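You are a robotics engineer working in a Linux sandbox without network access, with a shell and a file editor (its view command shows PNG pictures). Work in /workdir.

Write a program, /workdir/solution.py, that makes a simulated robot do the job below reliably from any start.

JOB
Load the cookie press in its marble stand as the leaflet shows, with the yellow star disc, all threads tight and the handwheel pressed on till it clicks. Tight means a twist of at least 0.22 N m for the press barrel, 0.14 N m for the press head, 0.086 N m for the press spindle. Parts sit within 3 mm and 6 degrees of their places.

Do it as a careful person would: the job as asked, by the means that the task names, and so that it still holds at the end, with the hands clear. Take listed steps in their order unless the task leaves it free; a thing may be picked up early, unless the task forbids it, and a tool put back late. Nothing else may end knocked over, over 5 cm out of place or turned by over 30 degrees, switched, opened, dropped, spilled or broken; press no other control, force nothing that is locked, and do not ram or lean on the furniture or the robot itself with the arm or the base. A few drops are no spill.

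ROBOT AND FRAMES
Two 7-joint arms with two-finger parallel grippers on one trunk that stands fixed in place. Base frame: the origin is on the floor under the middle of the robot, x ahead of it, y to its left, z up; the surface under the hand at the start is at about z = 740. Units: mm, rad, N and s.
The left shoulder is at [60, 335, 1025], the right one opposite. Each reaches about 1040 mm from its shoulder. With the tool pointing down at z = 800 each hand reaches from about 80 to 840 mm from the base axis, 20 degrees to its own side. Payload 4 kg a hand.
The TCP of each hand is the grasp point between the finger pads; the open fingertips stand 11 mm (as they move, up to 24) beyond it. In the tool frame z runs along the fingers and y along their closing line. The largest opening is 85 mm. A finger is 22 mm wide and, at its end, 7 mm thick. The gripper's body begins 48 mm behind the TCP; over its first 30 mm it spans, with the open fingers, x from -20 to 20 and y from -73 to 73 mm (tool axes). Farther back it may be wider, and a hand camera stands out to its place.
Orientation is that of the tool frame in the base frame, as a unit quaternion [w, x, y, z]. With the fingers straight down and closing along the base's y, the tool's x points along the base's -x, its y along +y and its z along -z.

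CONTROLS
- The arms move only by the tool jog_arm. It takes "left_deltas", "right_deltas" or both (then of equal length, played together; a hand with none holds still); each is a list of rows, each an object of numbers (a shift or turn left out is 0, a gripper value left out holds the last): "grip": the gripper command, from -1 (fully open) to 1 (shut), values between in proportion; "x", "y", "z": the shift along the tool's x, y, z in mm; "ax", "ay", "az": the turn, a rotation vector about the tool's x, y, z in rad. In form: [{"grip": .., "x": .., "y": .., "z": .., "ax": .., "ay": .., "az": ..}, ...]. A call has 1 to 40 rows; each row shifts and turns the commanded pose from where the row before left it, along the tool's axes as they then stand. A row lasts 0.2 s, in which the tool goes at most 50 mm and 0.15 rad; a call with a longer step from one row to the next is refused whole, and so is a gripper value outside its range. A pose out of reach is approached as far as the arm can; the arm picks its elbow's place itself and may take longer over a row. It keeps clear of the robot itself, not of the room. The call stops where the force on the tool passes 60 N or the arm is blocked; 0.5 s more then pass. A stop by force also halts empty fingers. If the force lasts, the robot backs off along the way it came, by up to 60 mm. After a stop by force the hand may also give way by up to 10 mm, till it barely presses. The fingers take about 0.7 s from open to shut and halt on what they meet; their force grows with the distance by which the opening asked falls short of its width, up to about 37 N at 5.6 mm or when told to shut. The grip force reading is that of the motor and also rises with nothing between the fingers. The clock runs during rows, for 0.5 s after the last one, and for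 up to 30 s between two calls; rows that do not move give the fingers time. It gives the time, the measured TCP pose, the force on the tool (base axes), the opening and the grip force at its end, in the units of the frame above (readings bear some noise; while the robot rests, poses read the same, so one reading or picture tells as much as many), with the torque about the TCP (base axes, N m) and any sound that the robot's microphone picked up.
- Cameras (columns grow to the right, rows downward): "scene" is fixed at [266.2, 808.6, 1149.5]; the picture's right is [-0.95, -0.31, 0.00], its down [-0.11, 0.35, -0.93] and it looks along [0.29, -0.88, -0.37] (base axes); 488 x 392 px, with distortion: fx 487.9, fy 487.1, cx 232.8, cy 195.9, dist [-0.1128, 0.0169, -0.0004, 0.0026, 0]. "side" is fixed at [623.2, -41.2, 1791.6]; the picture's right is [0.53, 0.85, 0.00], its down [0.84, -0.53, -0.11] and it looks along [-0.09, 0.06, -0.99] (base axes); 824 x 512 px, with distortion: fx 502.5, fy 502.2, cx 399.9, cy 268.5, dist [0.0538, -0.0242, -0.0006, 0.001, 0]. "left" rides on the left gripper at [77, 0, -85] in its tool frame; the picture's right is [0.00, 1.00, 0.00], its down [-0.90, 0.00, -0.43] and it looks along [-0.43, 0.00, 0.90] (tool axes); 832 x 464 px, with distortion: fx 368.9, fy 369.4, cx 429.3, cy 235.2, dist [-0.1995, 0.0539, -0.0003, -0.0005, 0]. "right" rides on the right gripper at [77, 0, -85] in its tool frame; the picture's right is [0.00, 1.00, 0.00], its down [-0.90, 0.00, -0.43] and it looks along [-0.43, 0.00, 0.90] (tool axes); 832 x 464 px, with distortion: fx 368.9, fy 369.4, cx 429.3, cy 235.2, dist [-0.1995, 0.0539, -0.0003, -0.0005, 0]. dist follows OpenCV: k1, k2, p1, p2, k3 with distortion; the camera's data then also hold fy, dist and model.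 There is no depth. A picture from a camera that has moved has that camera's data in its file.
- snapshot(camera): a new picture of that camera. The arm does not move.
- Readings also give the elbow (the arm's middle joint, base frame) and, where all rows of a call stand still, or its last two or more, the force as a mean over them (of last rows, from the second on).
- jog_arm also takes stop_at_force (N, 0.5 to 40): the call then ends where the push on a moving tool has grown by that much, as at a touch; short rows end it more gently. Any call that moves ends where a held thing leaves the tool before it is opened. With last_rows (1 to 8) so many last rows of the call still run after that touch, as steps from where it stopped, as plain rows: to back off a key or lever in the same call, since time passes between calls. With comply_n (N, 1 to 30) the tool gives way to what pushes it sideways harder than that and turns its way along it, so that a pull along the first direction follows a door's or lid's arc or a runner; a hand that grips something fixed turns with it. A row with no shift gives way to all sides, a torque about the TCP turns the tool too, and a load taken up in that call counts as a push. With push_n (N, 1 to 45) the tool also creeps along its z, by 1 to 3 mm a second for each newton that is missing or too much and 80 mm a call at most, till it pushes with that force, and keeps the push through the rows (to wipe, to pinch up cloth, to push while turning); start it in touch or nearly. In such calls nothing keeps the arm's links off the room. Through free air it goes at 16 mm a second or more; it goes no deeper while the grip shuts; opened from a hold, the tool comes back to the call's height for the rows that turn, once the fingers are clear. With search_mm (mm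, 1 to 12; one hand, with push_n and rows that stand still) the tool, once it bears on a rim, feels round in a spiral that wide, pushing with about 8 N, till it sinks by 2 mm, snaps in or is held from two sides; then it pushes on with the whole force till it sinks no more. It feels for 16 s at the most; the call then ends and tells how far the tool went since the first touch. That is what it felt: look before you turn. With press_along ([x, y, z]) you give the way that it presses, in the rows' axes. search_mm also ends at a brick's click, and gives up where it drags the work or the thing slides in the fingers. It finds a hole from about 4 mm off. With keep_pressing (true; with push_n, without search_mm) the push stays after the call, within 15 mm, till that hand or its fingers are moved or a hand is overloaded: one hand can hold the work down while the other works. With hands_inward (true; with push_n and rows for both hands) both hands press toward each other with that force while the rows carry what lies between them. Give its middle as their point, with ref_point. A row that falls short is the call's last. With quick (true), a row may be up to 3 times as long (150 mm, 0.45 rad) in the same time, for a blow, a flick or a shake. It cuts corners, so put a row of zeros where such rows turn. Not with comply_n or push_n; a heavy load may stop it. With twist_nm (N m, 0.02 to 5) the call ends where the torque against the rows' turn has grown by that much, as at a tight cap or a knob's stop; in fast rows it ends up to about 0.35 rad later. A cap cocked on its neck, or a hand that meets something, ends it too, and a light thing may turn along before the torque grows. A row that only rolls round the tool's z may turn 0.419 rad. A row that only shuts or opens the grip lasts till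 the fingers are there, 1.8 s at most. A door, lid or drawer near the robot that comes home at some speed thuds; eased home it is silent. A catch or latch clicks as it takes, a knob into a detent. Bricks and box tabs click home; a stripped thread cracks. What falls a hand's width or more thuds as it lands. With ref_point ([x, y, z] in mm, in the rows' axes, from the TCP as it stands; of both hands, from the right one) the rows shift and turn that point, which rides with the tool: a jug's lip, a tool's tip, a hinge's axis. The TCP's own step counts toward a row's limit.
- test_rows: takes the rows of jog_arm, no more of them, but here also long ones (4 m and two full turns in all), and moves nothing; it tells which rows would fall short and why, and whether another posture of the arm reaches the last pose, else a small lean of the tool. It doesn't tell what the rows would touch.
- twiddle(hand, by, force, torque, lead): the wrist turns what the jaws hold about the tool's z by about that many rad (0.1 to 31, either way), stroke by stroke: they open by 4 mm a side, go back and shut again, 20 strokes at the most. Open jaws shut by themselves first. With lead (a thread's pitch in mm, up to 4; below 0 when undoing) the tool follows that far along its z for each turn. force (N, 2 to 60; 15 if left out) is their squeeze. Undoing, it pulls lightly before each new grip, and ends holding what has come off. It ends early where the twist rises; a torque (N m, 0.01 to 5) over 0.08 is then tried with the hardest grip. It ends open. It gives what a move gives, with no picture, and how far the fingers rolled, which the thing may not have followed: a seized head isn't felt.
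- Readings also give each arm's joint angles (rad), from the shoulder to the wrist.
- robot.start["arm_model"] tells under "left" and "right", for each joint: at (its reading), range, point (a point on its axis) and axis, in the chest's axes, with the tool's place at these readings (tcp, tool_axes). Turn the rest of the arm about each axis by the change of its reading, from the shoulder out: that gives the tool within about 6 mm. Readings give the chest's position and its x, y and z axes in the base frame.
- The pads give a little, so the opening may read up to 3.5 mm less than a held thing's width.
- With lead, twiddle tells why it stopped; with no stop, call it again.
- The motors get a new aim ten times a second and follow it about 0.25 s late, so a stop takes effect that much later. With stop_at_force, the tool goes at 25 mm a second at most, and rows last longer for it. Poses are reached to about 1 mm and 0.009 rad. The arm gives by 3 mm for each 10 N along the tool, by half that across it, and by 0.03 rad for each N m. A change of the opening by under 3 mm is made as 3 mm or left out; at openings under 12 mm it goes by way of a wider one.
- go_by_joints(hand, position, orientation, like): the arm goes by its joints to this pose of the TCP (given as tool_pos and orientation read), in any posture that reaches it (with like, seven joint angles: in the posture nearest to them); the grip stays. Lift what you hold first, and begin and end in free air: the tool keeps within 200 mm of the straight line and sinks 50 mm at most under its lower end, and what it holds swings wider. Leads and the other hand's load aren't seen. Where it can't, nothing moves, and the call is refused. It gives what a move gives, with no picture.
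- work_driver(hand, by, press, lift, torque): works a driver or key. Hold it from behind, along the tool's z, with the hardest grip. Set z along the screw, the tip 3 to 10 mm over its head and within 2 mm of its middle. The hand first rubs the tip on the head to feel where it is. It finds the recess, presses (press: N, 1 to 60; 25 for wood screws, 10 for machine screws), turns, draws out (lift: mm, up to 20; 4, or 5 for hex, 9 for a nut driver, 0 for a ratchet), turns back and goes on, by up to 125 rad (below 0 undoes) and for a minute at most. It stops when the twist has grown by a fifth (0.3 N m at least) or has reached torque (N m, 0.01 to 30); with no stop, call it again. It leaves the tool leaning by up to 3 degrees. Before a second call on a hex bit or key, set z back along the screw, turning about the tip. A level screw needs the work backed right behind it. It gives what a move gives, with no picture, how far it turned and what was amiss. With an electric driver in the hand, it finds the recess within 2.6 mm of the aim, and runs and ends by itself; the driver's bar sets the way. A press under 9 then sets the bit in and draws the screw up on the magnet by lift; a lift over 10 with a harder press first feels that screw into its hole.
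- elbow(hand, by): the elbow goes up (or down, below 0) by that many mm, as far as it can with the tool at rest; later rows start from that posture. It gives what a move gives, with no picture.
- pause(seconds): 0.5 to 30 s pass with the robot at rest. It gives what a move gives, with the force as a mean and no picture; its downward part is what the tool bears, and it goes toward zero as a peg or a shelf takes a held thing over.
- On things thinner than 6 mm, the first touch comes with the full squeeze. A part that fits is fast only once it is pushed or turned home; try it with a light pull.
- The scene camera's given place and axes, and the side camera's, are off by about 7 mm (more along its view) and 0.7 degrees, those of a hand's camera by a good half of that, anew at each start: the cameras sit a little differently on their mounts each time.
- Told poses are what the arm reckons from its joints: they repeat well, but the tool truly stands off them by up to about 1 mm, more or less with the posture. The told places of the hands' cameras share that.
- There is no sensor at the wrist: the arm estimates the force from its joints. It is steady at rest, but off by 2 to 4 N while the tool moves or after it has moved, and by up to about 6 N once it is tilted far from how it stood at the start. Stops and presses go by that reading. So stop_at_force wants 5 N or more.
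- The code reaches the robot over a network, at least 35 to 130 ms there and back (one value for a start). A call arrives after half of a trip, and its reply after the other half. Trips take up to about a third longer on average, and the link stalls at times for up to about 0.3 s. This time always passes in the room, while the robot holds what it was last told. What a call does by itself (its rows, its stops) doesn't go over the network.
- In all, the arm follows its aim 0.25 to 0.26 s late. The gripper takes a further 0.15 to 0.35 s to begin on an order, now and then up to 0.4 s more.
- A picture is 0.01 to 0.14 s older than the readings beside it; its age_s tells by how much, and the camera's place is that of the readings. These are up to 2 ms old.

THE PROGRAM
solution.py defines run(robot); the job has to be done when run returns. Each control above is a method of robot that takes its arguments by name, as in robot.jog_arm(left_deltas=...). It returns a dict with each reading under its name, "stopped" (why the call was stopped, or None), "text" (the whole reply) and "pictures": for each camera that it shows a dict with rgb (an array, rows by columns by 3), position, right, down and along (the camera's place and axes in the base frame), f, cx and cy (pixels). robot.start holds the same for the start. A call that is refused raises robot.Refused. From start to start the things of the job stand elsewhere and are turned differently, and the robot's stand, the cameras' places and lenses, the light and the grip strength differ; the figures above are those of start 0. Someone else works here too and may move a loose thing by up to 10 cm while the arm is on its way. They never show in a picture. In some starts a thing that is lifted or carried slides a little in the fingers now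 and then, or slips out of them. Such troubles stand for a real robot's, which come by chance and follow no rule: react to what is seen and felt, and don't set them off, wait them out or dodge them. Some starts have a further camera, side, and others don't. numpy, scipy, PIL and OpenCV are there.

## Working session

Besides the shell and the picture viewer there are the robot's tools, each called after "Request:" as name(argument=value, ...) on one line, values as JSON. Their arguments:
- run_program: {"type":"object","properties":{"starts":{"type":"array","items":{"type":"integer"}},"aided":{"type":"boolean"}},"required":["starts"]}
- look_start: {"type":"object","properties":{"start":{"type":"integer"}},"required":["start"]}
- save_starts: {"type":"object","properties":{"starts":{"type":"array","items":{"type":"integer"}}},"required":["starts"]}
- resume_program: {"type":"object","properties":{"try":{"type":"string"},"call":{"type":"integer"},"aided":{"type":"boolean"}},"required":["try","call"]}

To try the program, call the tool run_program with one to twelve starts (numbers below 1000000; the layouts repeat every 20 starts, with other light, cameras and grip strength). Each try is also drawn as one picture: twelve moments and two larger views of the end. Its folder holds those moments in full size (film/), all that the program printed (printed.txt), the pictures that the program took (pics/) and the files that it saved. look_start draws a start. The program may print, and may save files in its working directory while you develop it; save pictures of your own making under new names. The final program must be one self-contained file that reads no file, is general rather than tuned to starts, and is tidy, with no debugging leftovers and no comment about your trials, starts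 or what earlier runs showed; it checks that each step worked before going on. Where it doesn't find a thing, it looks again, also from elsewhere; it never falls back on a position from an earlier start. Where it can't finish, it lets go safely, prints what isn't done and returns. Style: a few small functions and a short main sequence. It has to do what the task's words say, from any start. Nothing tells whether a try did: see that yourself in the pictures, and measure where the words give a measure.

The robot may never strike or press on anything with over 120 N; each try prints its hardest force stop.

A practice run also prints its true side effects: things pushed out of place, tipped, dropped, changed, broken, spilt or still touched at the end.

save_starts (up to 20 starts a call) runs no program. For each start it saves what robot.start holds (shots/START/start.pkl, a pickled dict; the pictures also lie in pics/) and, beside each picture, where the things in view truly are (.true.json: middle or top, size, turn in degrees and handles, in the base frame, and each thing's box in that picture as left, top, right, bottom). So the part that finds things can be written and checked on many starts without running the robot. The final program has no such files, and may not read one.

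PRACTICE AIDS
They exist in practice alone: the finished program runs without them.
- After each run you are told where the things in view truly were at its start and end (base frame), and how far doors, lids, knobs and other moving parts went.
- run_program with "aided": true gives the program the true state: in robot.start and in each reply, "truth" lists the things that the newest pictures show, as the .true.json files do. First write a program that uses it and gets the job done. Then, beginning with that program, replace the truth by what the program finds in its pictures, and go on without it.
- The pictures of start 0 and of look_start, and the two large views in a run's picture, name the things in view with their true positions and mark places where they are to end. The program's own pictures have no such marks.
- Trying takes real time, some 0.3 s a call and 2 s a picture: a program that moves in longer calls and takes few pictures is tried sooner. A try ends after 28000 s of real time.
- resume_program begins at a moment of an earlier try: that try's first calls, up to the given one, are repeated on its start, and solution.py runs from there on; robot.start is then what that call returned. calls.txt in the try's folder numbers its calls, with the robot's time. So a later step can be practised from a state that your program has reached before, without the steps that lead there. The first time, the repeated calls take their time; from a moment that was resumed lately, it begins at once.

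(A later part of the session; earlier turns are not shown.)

View /workdir/tmp/m_side0.png

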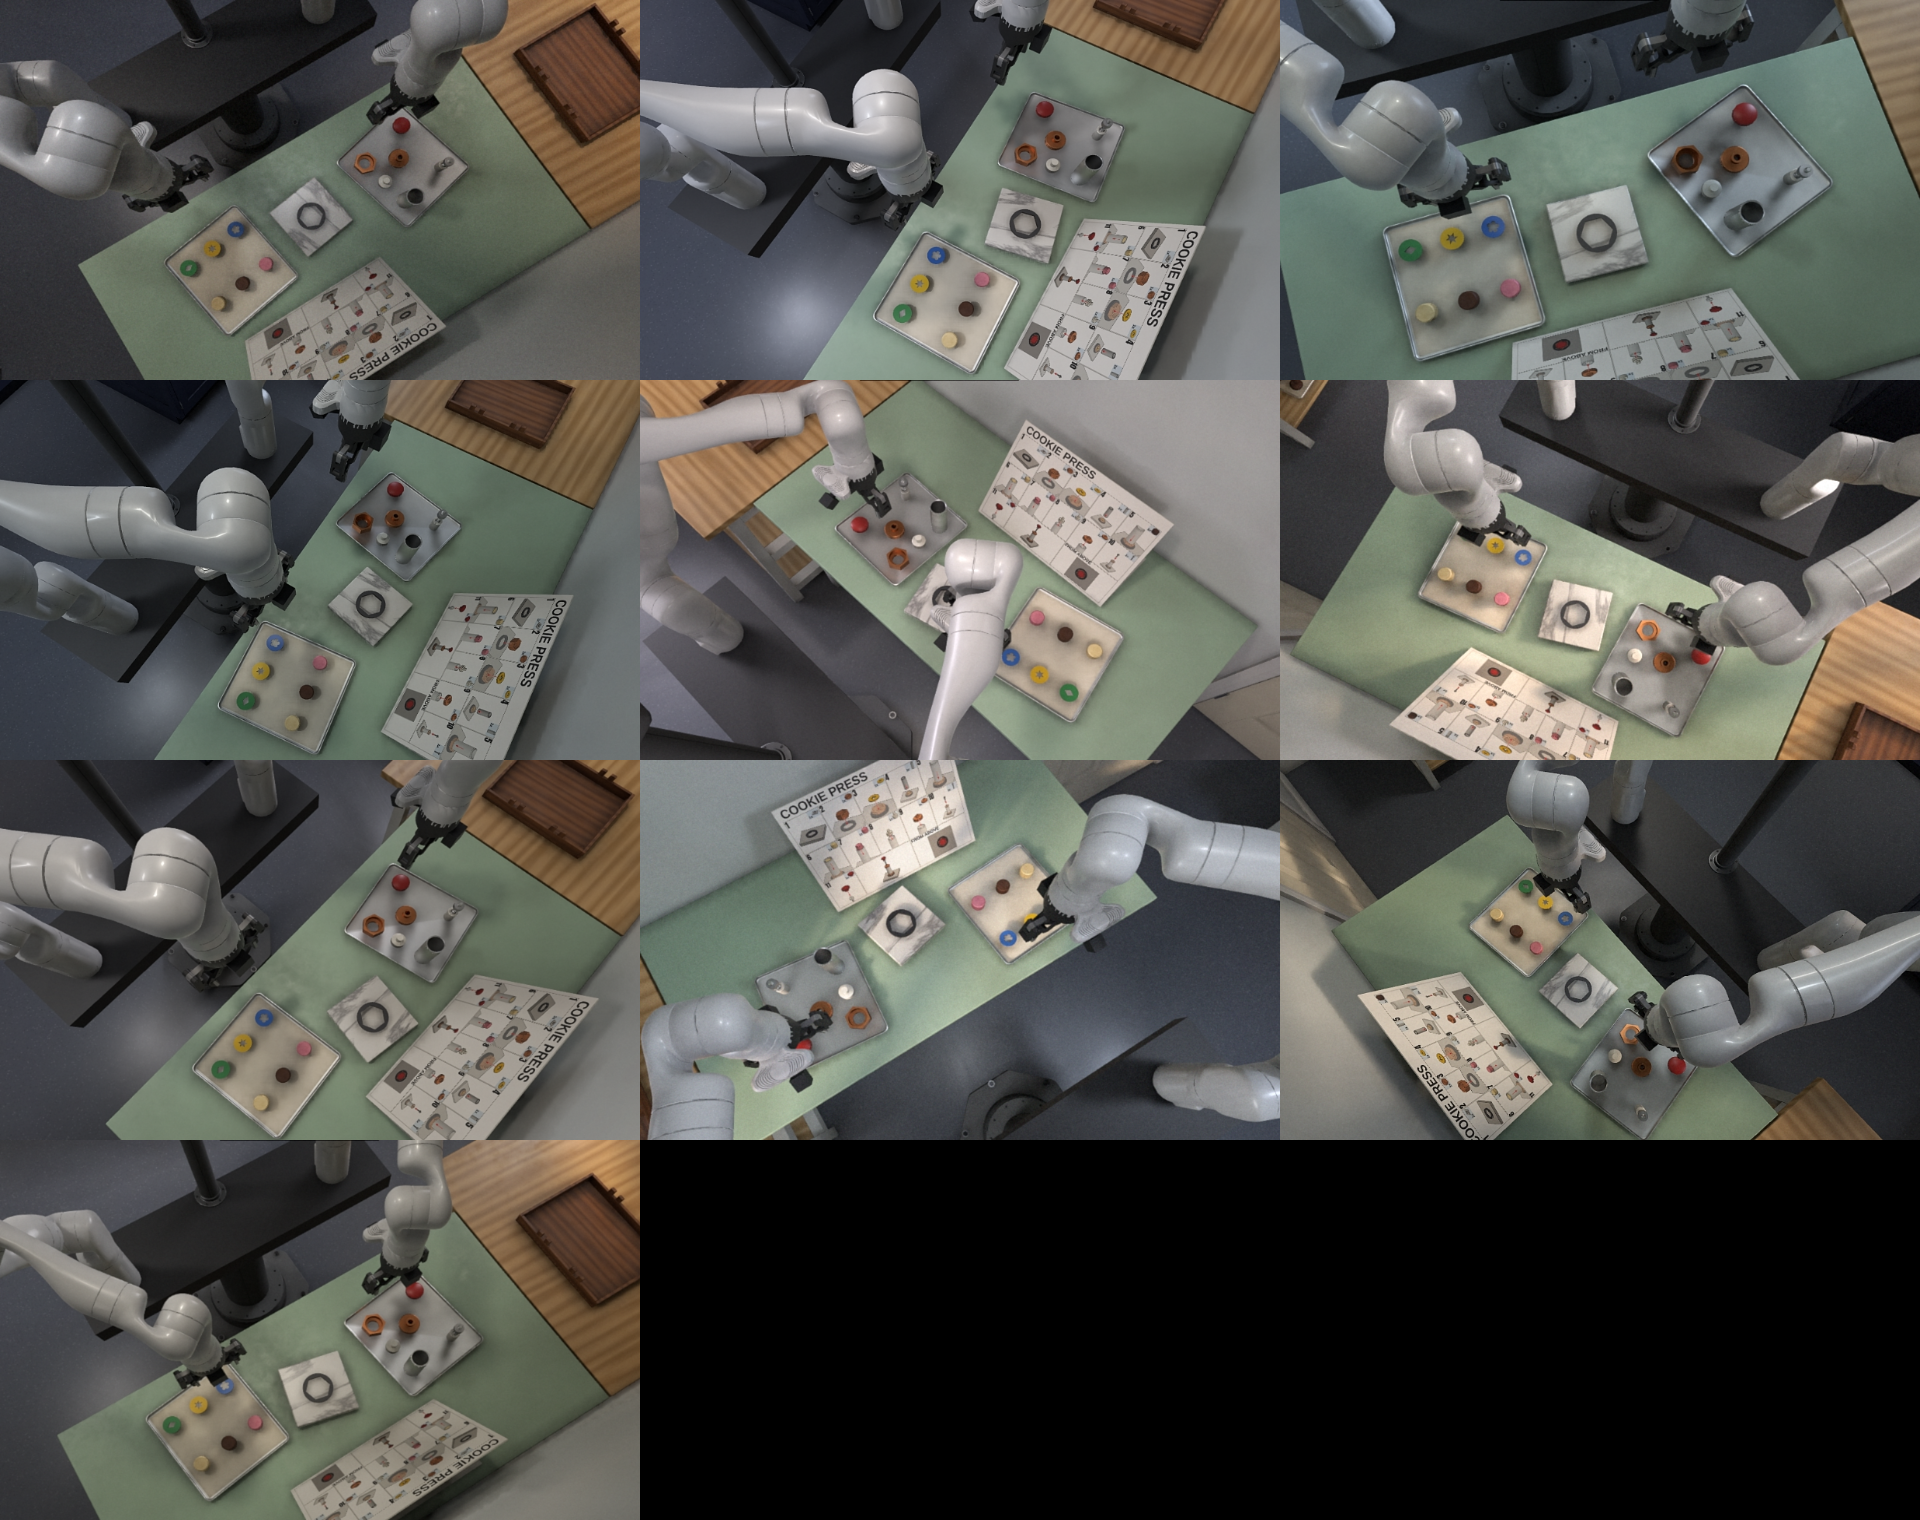

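View /workdir/tmp/m_scene0.png

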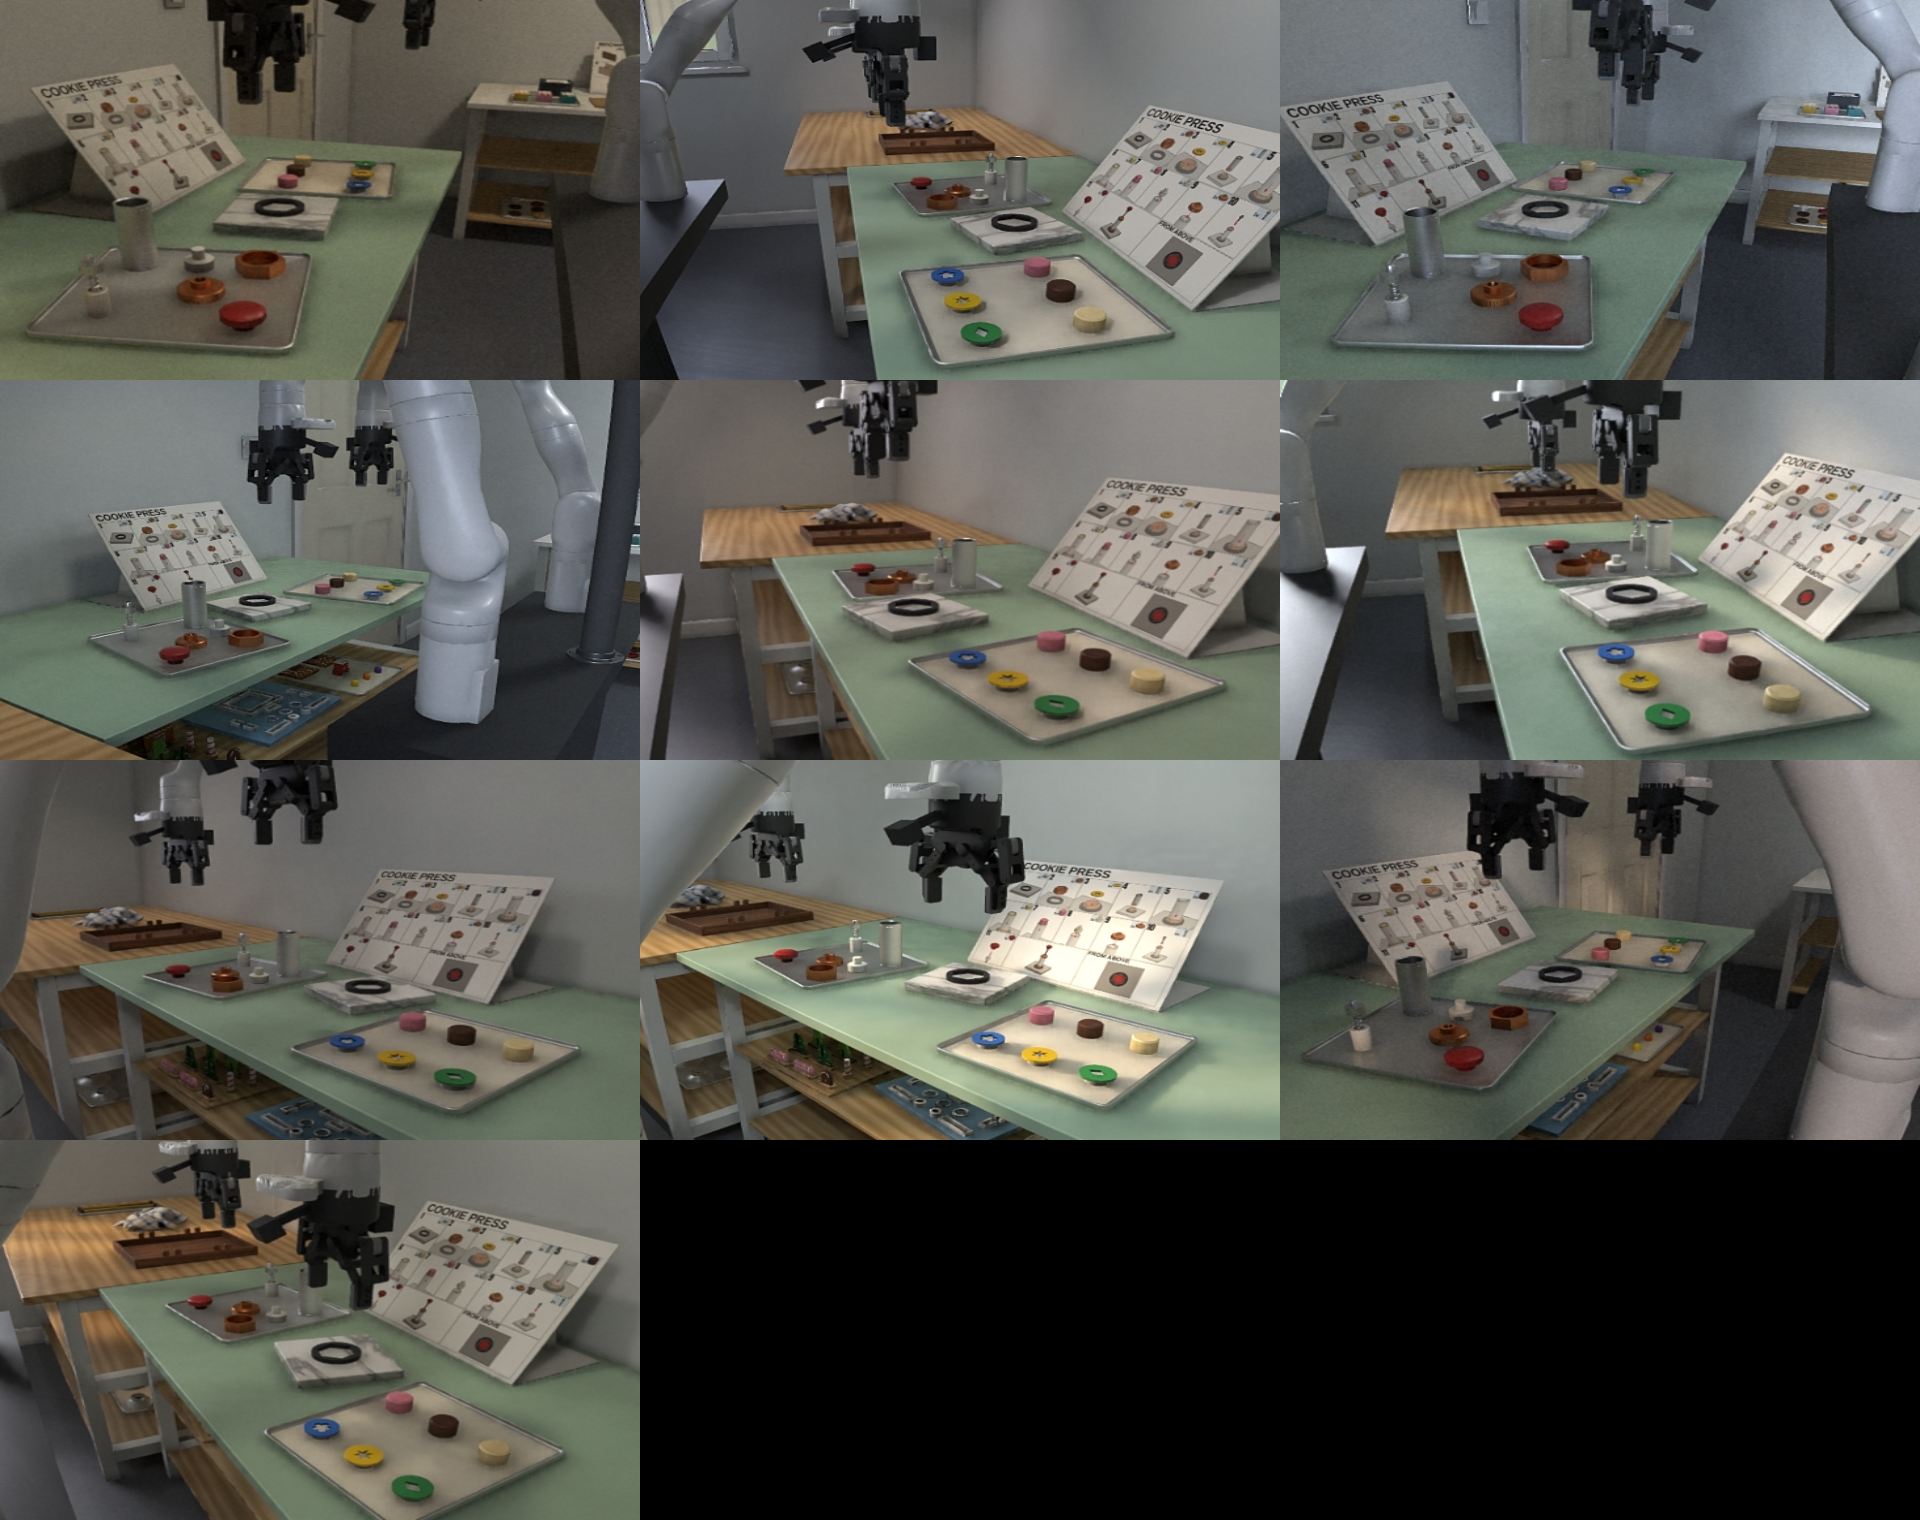

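```bash
cd /workdir; python3 -c "
import json,glob,pickle
for s in range(20):
    d=pickle.load(open(f'shots/{s}/start.pkl','rb'))
    T={}
    for f in glob.glob(f'shots/{s}/pics/*.true.json'):
        for t in json.load(open(f))['things']: T[t['name']]=t
    print(s,[round(x) for x in d['left_tool_pos']],[round(x) for x in d['right_tool_pos']],list(d['pictures']), [(n[:5],T[n]['centre'][:2],T[n]['yaw']) for n in ['marble stand','press tray','dough tray','leaflet'] if n in T], T['marble stand']['foot_top_z'],[n for n in T if n not in ['marble stand','press tray','dough tray','leaflet'] and not any(w in n for w in ['press','dough','disc','ring'])])
"
python3 -c "
import cv2,numpy as np
for cam in ['side']:
  for k in range(1,2):
    ims=[cv2.imread(f'shots/{s}/pics/000_{cam}.png') for s in range(k*10,k*10+10)]
    ims=[cv2.resize(i,(640,380)) for i in ims if i is not None]
    ims+= [ims[0]*0]*(12-len(ims))
    cv2.imwrite(f'tmp/m_{cam}{k}.png',np.vstack([np.hstack(ims[i*3:i*3+3]) for i in range(4)]))
"
```

```text
0 [487, 241, 1049] [415, -198, 1083] ['scene', 'right', 'left', 'side'] [('marbl', [572.0, -15.0], 98.0), ('press', [579.0, 274.0], -77.0), ('dough', [582.0, -271.0], -81.0)] [740.0, 772.0] []
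1 [517, 168, 1026] [510, -190, 1040] ['scene', 'right', 'left', 'side'] [('marbl', [714.0, -53.0], -78.0), ('press', [694.0, 199.0], -84.0), ('dough', [644.0, -310.0], -88.0)] [740.0, 772.0] []
2 [434, 152, 1089] [507, -194, 990] ['scene', 'right', 'left', 'side'] [('marbl', [608.0, -20.0], -2.0), ('press', [560.0, 281.0], -69.0), ('dough', [615.0, -284.0], -90.0), ('leafl', [869.0, -23.0], -92.0)] [740.0, 772.0] []
3 [412, 205, 1077] [437, -142, 1093] ['scene', 'right', 'left', 'side'] [('marbl', [598.0, 42.0], -102.0), ('press', [546.0, 304.0], -102.0), ('dough', [527.0, -245.0], -83.0)] [740.0, 772.0] []
4 [496, 222, 1019] [430, -163, 1072] ['scene', 'right', 'left', 'side'] [('marbl', [507.0, -9.0], 103.0), ('press', [583.0, 236.0], -92.0), ('dough', [592.0, -292.0], -80.0)] [740.0, 772.0] []
5 [496, 223, 986] [500, -213, 1030] ['scene', 'right', 'left', 'side'] [('marbl', [581.0, -13.0], -77.0), ('press', [612.0, 239.0], -92.0), ('dough', [581.0, -282.0], -88.0)] [740.0, 772.0] []
6 [538, 348, 996] [450, -95, 1089] ['scene', 'right', 'left', 'side'] [('marbl', [705.0, 44.0], 169.0), ('press', [614.0, 318.0], -82.0), ('dough', [588.0, -208.0], -86.0)] [740.0, 772.0] []
7 [556, 293, 989] [497, -221, 1018] ['scene', 'right', 'left', 'side'] [('marbl', [742.0, -2.0], -167.0), ('press', [666.0, 274.0], -96.0), ('dough', [644.0, -285.0], -86.0)] [740.0, 772.0] []
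8 [492, 231, 1046] [446, -112, 1040] ['scene', 'right', 'left', 'side'] [('marbl', [548.0, 44.0], -82.0), ('press', [573.0, 320.0], -76.0), ('dough', [527.0, -219.0], -80.0)] [740.0, 772.0] []
9 [511, 184, 1003] [488, -239, 993] ['scene', 'right', 'left', 'side'] [('marbl', [597.0, -56.0], -13.0), ('press', [592.0, 235.0], -83.0), ('dough', [551.0, -319.0], -83.0)] [740.0, 772.0] []
10 [488, 239, 1062] [442, -127, 1054] ['scene', 'right', 'left', 'side'] [('marbl', [562.0, -16.0], -12.0), ('press', [584.0, 252.0], -106.0), ('dough', [552.0, -285.0], -97.0)] [740.0, 772.0] []
11 [496, 224, 997] [445, -118, 1086] ['scene', 'right', 'left', 'side'] [('marbl', [631.0, 59.0], -94.0), ('press', [674.0, 307.0], -81.0), ('dough', [643.0, -241.0], -79.0)] [740.0, 772.0] []
12 [487, 242, 1063] [448, -104, 1043] ['scene', 'right', 'left', 'side'] [('marbl', [603.0, 17.0], -89.0), ('press', [594.0, 296.0], -72.0), ('dough', [611.0, -248.0], -82.0)] [740.0, 772.0] []
13 [481, 253, 1046] [438, -140, 1087] ['scene', 'right', 'left', 'side'] [('marbl', [592.0, -6.0], 94.0), ('press', [611.0, 243.0], -80.0), ('dough', [635.0, -271.0], -104.0)] [740.0, 772.0] []
14 [547, 307, 986] [442, -127, 1084] ['scene', 'right', 'left', 'side'] [('marbl', [614.0, -16.0], 164.0), ('press', [672.0, 277.0], -103.0), ('dough', [628.0, -276.0], -91.0)] [740.0, 772.0] []
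15 [438, 322, 1078] [532, -112, 994] ['scene', 'right', 'left', 'side'] [('marbl', [665.0, 102.0], -83.0), ('press', [636.0, 369.0], -80.0), ('dough', [629.0, -150.0], -95.0)] [740.0, 772.0] []
16 [513, 181, 1021] [438, -139, 1053] ['scene', 'right', 'left', 'side'] [('marbl', [687.0, -21.0], -93.0), ('press', [662.0, 276.0], -97.0), ('dough', [642.0, -279.0], -85.0)] [740.0, 772.0] []
17 [502, 209, 987] [421, -185, 1082] ['scene', 'right', 'left', 'side'] [('marbl', [540.0, -63.0], 76.0), ('press', [583.0, 187.0], -91.0), ('dough', [527.0, -317.0], -97.0), ('leafl', [846.0, -1.0], -88.0)] [740.0, 772.0] []
18 [478, 259, 1059] [529, -123, 984] ['scene', 'right', 'left', 'side'] [('marbl', [649.0, 25.0], -97.0), ('press', [570.0, 284.0], -77.0), ('dough', [568.0, -244.0], -84.0), ('leafl', [861.0, 52.0], -88.0)] [740.0, 772.0] []
19 [487, 337, 1066] [530, -120, 986] ['scene', 'right', 'left', 'side'] [('marbl', [581.0, 46.0], -81.0), ('press', [531.0, 302.0], -84.0), ('dough', [523.0, -200.0], -84.0), ('leafl', [842.0, -36.0], -94.0)] [740.0, 772.0] []
```

```bash
cd /workdir; cat > lib0.py <<'EOF'
import numpy as np, cv2, pickle
from scipy.spatial.transform import Rotation as Rot
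CAM_POS=np.array([77.,0,-85]); 
CAM_R=np.array([[0,1,0],[-0.903,0,-0.43],[-0.43,0,0.903]]).T  # columns right, down, along in tool
def quatR(q): return Rot.from_quat([q[1],q[2],q[3],q[0]]).as_matrix()
def Rq(R):
    q=Rot.from_matrix(R).as_quat(); return [float(q[3]),float(q[0]),float(q[1]),float(q[2])]
def down(yaw=0.0):
    return Rot.from_euler('z',yaw).as_matrix()@np.diag([-1.,1,-1])
class Bot:
    def __init__(s,robot):
        s.r=robot; s.last=robot.start; s.n=0
    def pose(s,h): return np.array(s.last[h+'_tool_pos'],float),quatR(s.last[h+'_orientation'])
    def jog(s,h,rows,**k):
        s.last=s.r.jog_arm(**{h+'_deltas':rows},**k); return s.last
    def rows(s,h,p,R,step=40,astep=0.13,grip=None):
        p0,R0=s.pose(h)
        if R is None: R=R0
        p=np.array(p,float)
        rv=Rot.from_matrix(R0.T@R).as_rotvec()
        n=max(1,int(np.ceil(np.linalg.norm(p-p0)/step)),int(np.ceil(np.linalg.norm(rv)/astep)))
        rows=[];Rc=R0
        for i in range(n):
            d=Rc.T@(p-p0)/n
            r=dict(x=d[0],y=d[1],z=d[2],ax=rv[0]/n,ay=rv[1]/n,az=rv[2]/n)
            r={k:float(v) for k,v in r.items()}
            if grip is not None: r['grip']=grip
            rows.append(r); Rc=Rc@Rot.from_rotvec(rv/n).as_matrix()
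        return rows
    def move(s,h,p,R=None,step=40,astep=0.13,grip=None,**k):
        rows=s.rows(h,p,R,step,astep,grip)
        for i in range(0,len(rows),40):
            r=s.jog(h,rows[i:i+40],**k)
            if r['stopped']: print('STOPPED',r['stopped']); break
        return r
    def snap(s,c,name=None):
        r=s.r.snapshot(camera=c); p=r['pictures'][c]
        if name: pickle.dump(dict(p,pose=s.pose(c) if c in('left','right') else None,truth=r.get('truth')),open(name+'.pkl','wb'))
        return p
def cam_pose(pos,target,right_hint):
    """tool pose with camera at pos looking at target"""
    a=np.array(target,float)-pos; a/=np.linalg.norm(a)
    r=np.array(right_hint,float); r-=a*(r@a); r/=np.linalg.norm(r)
    d=np.cross(a,r)
    Rc=np.array([r,d,a]).T
    R=Rot.from_matrix(Rc@np.linalg.inv(CAM_R)).as_matrix()
    return np.array(pos)-R@CAM_POS,R
EOF
cat > solution.py <<'EOF'
import sys; sys.path.insert(0,'/workdir')
from lib0 import *
def run(robot):
    b=Bot(robot)
    print(robot.start.keys())
    c=np.array([869,-23,873.]); n=np.array([-0.82,0,0.57]); up=np.array([0.57,0,0.82])
    r=b.move('left',[400,380,1089])
    print(r['text']); print(r.keys(), r['pictures'].keys())
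    i=0
    for dist,offs in [(300,[(0,0)]),(190,[(110,70),(0,70),(-110,70),(-110,0),(0,0),(110,0),(110,-60),(0,-60),(-110,-60)])]:
        for oy,ou in offs:
            t=c+np.array([0,oy,0])+up*ou
            p,R=cam_pose(t+n*dist,t,[0,1,0])
            r=b.move('right',p,R)
            print(p,b.pose('right')[0],r['time'])
            b.snap('right',f'leaf{i}'); i+=1
EOF
```

```text
(no output)
```

Request:
run_program(starts=[2], aided=true)

```text
start 2: the program ran to its end; ended at 18 s after 21 calls; force stops 0; side effects: none; picture: runs/002_start2/film.png
truly, at the start (base frame, mm): marble stand middle [608.0, -20.0, 756.0], turned -2.0 degrees; nose ring middle [515.0, 189.0, 756.0], turned -69.0 degrees; star disc middle [540.0, -284.0, 758.0], turned -90.0 degrees; cocoa dough middle [665.0, -284.0, 757.0], turned -90.0 degrees; vanilla dough middle [665.0, -364.0, 757.0], turned -90.0 degrees; cherry dough middle [665.0, -204.0, 757.0], turned -90.0 degrees; press piston middle [585.0, 215.0, 762.0], turned -69.0 degrees; press barrel middle [655.0, 242.0, 801.0], turned -69.0 degrees; press head middle [540.0, 278.0, 757.0], turned -69.0 degrees; press spindle middle [607.0, 368.0, 791.0], turned -69.0 degrees; press handwheel middle [459.0, 322.0, 758.0], turned -69.0 degrees; flower disc middle [540.0, -204.0, 758.0], turned -90.0 degrees; dough tray middle [615.0, -284.0, 748.0], turned -90.0 degrees; diamond disc middle [540.0, -364.0, 758.0], turned -90.0 degrees; press tray middle [560.0, 281.0, 762.0], turned -69.0 degrees; leaflet middle [869.0, -23.0, 873.0], turned -92.0 degrees
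truly, at the end (base frame, mm): marble stand middle [608.0, -20.0, 756.0], turned -2.0 degrees; nose ring middle [515.0, 189.0, 756.0], turned -69.0 degrees; star disc middle [540.0, -284.0, 758.0], turned -90.0 degrees; cocoa dough middle [665.0, -284.0, 757.0], turned -90.0 degrees; vanilla dough middle [665.0, -364.0, 757.0], turned -90.0 degrees; cherry dough middle [665.0, -204.0, 757.0], turned -90.0 degrees; press piston middle [585.0, 215.0, 762.0], turned -69.0 degrees; press barrel middle [655.0, 242.0, 801.0], turned -69.0 degrees; press head middle [540.0, 278.0, 757.0], turned -69.0 degrees; press spindle middle [607.0, 368.0, 791.0], turned -69.0 degrees; press handwheel middle [459.0, 322.0, 758.0], turned -69.0 degrees; leaflet middle [869.0, -23.0, 873.0], turned -92.0 degrees; dough tray middle [615.0, -284.0, 748.0], turned -90.0 degrees; flower disc middle [540.0, -204.0, 758.0], turned -90.0 degrees; diamond disc middle [540.0, -364.0, 758.0], turned -90.0 degrees; press tray middle [560.0, 281.0, 762.0], turned -69.0 degrees
truly, parts that move: light switch rocker turns from -7 (shut) to 7 (open) degrees: 7 at the start, 7 to 7 on the way, 7 at the end
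dict_keys(['stopped', 'text', 'time', 'left_tool_pos', 'left_orientation', 'left_wrist_force', 'left_moment', 'left_opening', 'left_finger_force', 'left_joint angles', 'left_elbow', 'right_tool_pos', 'right_orientation', 'right_wrist_force', 'right_moment', 'right_opening', 'right_finger_force', 'right_joint angles', 'right_elbow', 'chest position', 'chest axes', 'truth', 'pictures', 'arm_model'])
time: 2.4
left_tool_pos: [400.2, 379.7, 1089.3]
left_orientation: [0.001, 0.001, 1.0, -0.001]
left_wrist_force: [0.8, -0.4, 1.2]
left_moment: [0.05, -0.07, -0.14]
left_opening: 85.1
left_finger_force: 0.1
left_joint angles: [-1.124, 0.222, -1.187, 1.614, 0.206, 1.443, 3.061]
left_elbow: [89.0, 412.0, 1437.0]
right_tool_pos: [507.1, -194.0, 990.5]
right_orientation: [0.0, -0.002, 1.0, -0.001]
right_wrist_force: [-0.2, 0.7, -0.7]
right_moment: [-0.08, 0.03, 0.0]
right_opening: 85.1
right_finger_force: 0.0
right_joint angles: [-0.241, 0.574, -0.885, 1.478, 0.452, 1.304, 2.459]
right_elbow: [275.9, -391.0, 1381.0]
left joints allow a turn about the tool's z of: [0.873, -6.283]
chest position: [0.2, -0.1, 1024.6]
chest axes: [[1.0, 0.0, 0.0], [0.0, 1.0, 0.0], [0.0, 0.0, 1.0]]
dict_keys(['stopped', 'text', 'time', 'left_tool_pos', 'left_orientation', 'left_wrist_force', 'left_moment', 'left_opening', 'left_finger_force', 'left_joint angles', 'left_elbow', 'right_tool_pos', 'right_orientation', 'right_wrist_force', 'right_moment', 'right_opening', 'right_finger_force', 'right_joint angles', 'right_elbow', "left joints allow a turn about the tool's z of", 'chest position', 'chest axes', 'truth', 'pictures']) dict_keys([])
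[ 732.01892566  -23.         1008.37874443] [ 732.   -22.1 1008.2] 4.6
[ 862.11892566   87.         1003.07874443] [ 801.4   35.9 1005.1] 6.4
[ 862.11892566  -23.         1003.07874443] [ 813.1   22.1 1004.7] 7.4
[ 862.11892566 -133.         1003.07874443] [ 861.8 -132.6 1002.6] 9.1
[ 822.21892566 -133.          945.67874443] [ 823.  -134.4  947.3] 10.2
[822.21892566 -23.         945.67874443] [822.5 -23.5 944.7] 11.4
[822.21892566  87.         945.67874443] [820.7  41.2 944.3] 12.7
[788.01892566  87.         896.47874443] [787.9  86.4 895.7] 14.6
[788.01892566 -23.         896.47874443] [789.  -22.  897.5] 16.8
[ 788.01892566 -133.          896.47874443] [ 787.2 -131.3  896.2] 18.1
```

```bash
cd /workdir; ls . runs/002_start2 runs/002_start2/pics; cat runs/002_start2/calls.txt | head -30; python3 -c "
import pickle,cv2,numpy as np,glob
for i in range(10):
    f=glob.glob(f'runs/002_start2/**/leaf{i}.pkl',recursive=True)[0]
    p=pickle.load(open(f,'rb'))
    im=cv2.rotate(p['rgb'][:,:,::-1].copy(),cv2.ROTATE_180)
    cv2.imwrite(f'tmp/leaf{i}.png',cv2.resize(im,None,fx=2,fy=2,interpolation=cv2.INTER_CUBIC))
"
```

```text
.:
__pycache__
lib0.py
pics
runs
shots
solution.py
start0
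tmp

runs/002_start2:
calls.txt
film
film.png
leaf0.pkl
leaf1.pkl
leaf2.pkl
leaf3.pkl
leaf4.pkl
leaf5.pkl
leaf6.pkl
leaf7.pkl
leaf8.pkl
leaf9.pkl
pics
printed.txt
solution.py

runs/002_start2/pics:
000_left.json
000_left.png
000_right.json
000_right.png
000_scene.json
000_scene.png
000_side.json
000_side.png
003_right.json
003_right.png
006_right.json
006_right.png
008_right.json
008_right.png
010_right.json
010_right.png
012_right.json
012_right.png
014_right.json
014_right.png
017_right.json
017_right.png
019_right.json
019_right.png
021_right.json
021_right.png
024_right.json
024_right.png
1 2.4 s jog_arm
2 4.6 s jog_arm
3 4.6 s snapshot
4 6.4 s jog_arm
5 6.5 s snapshot
6 7.4 s jog_arm
7 7.4 s snapshot
8 9.1 s jog_arm
9 9.1 s snapshot
10 10.2 s jog_arm
11 10.2 s snapshot
12 11.4 s jog_arm
13 11.4 s snapshot
14 12.7 s jog_arm
15 12.8 s snapshot
16 14.6 s jog_arm
17 14.7 s snapshot
18 16.8 s jog_arm
19 16.9 s snapshot
20 18.1 s jog_arm
21 18.1 s snapshot
```

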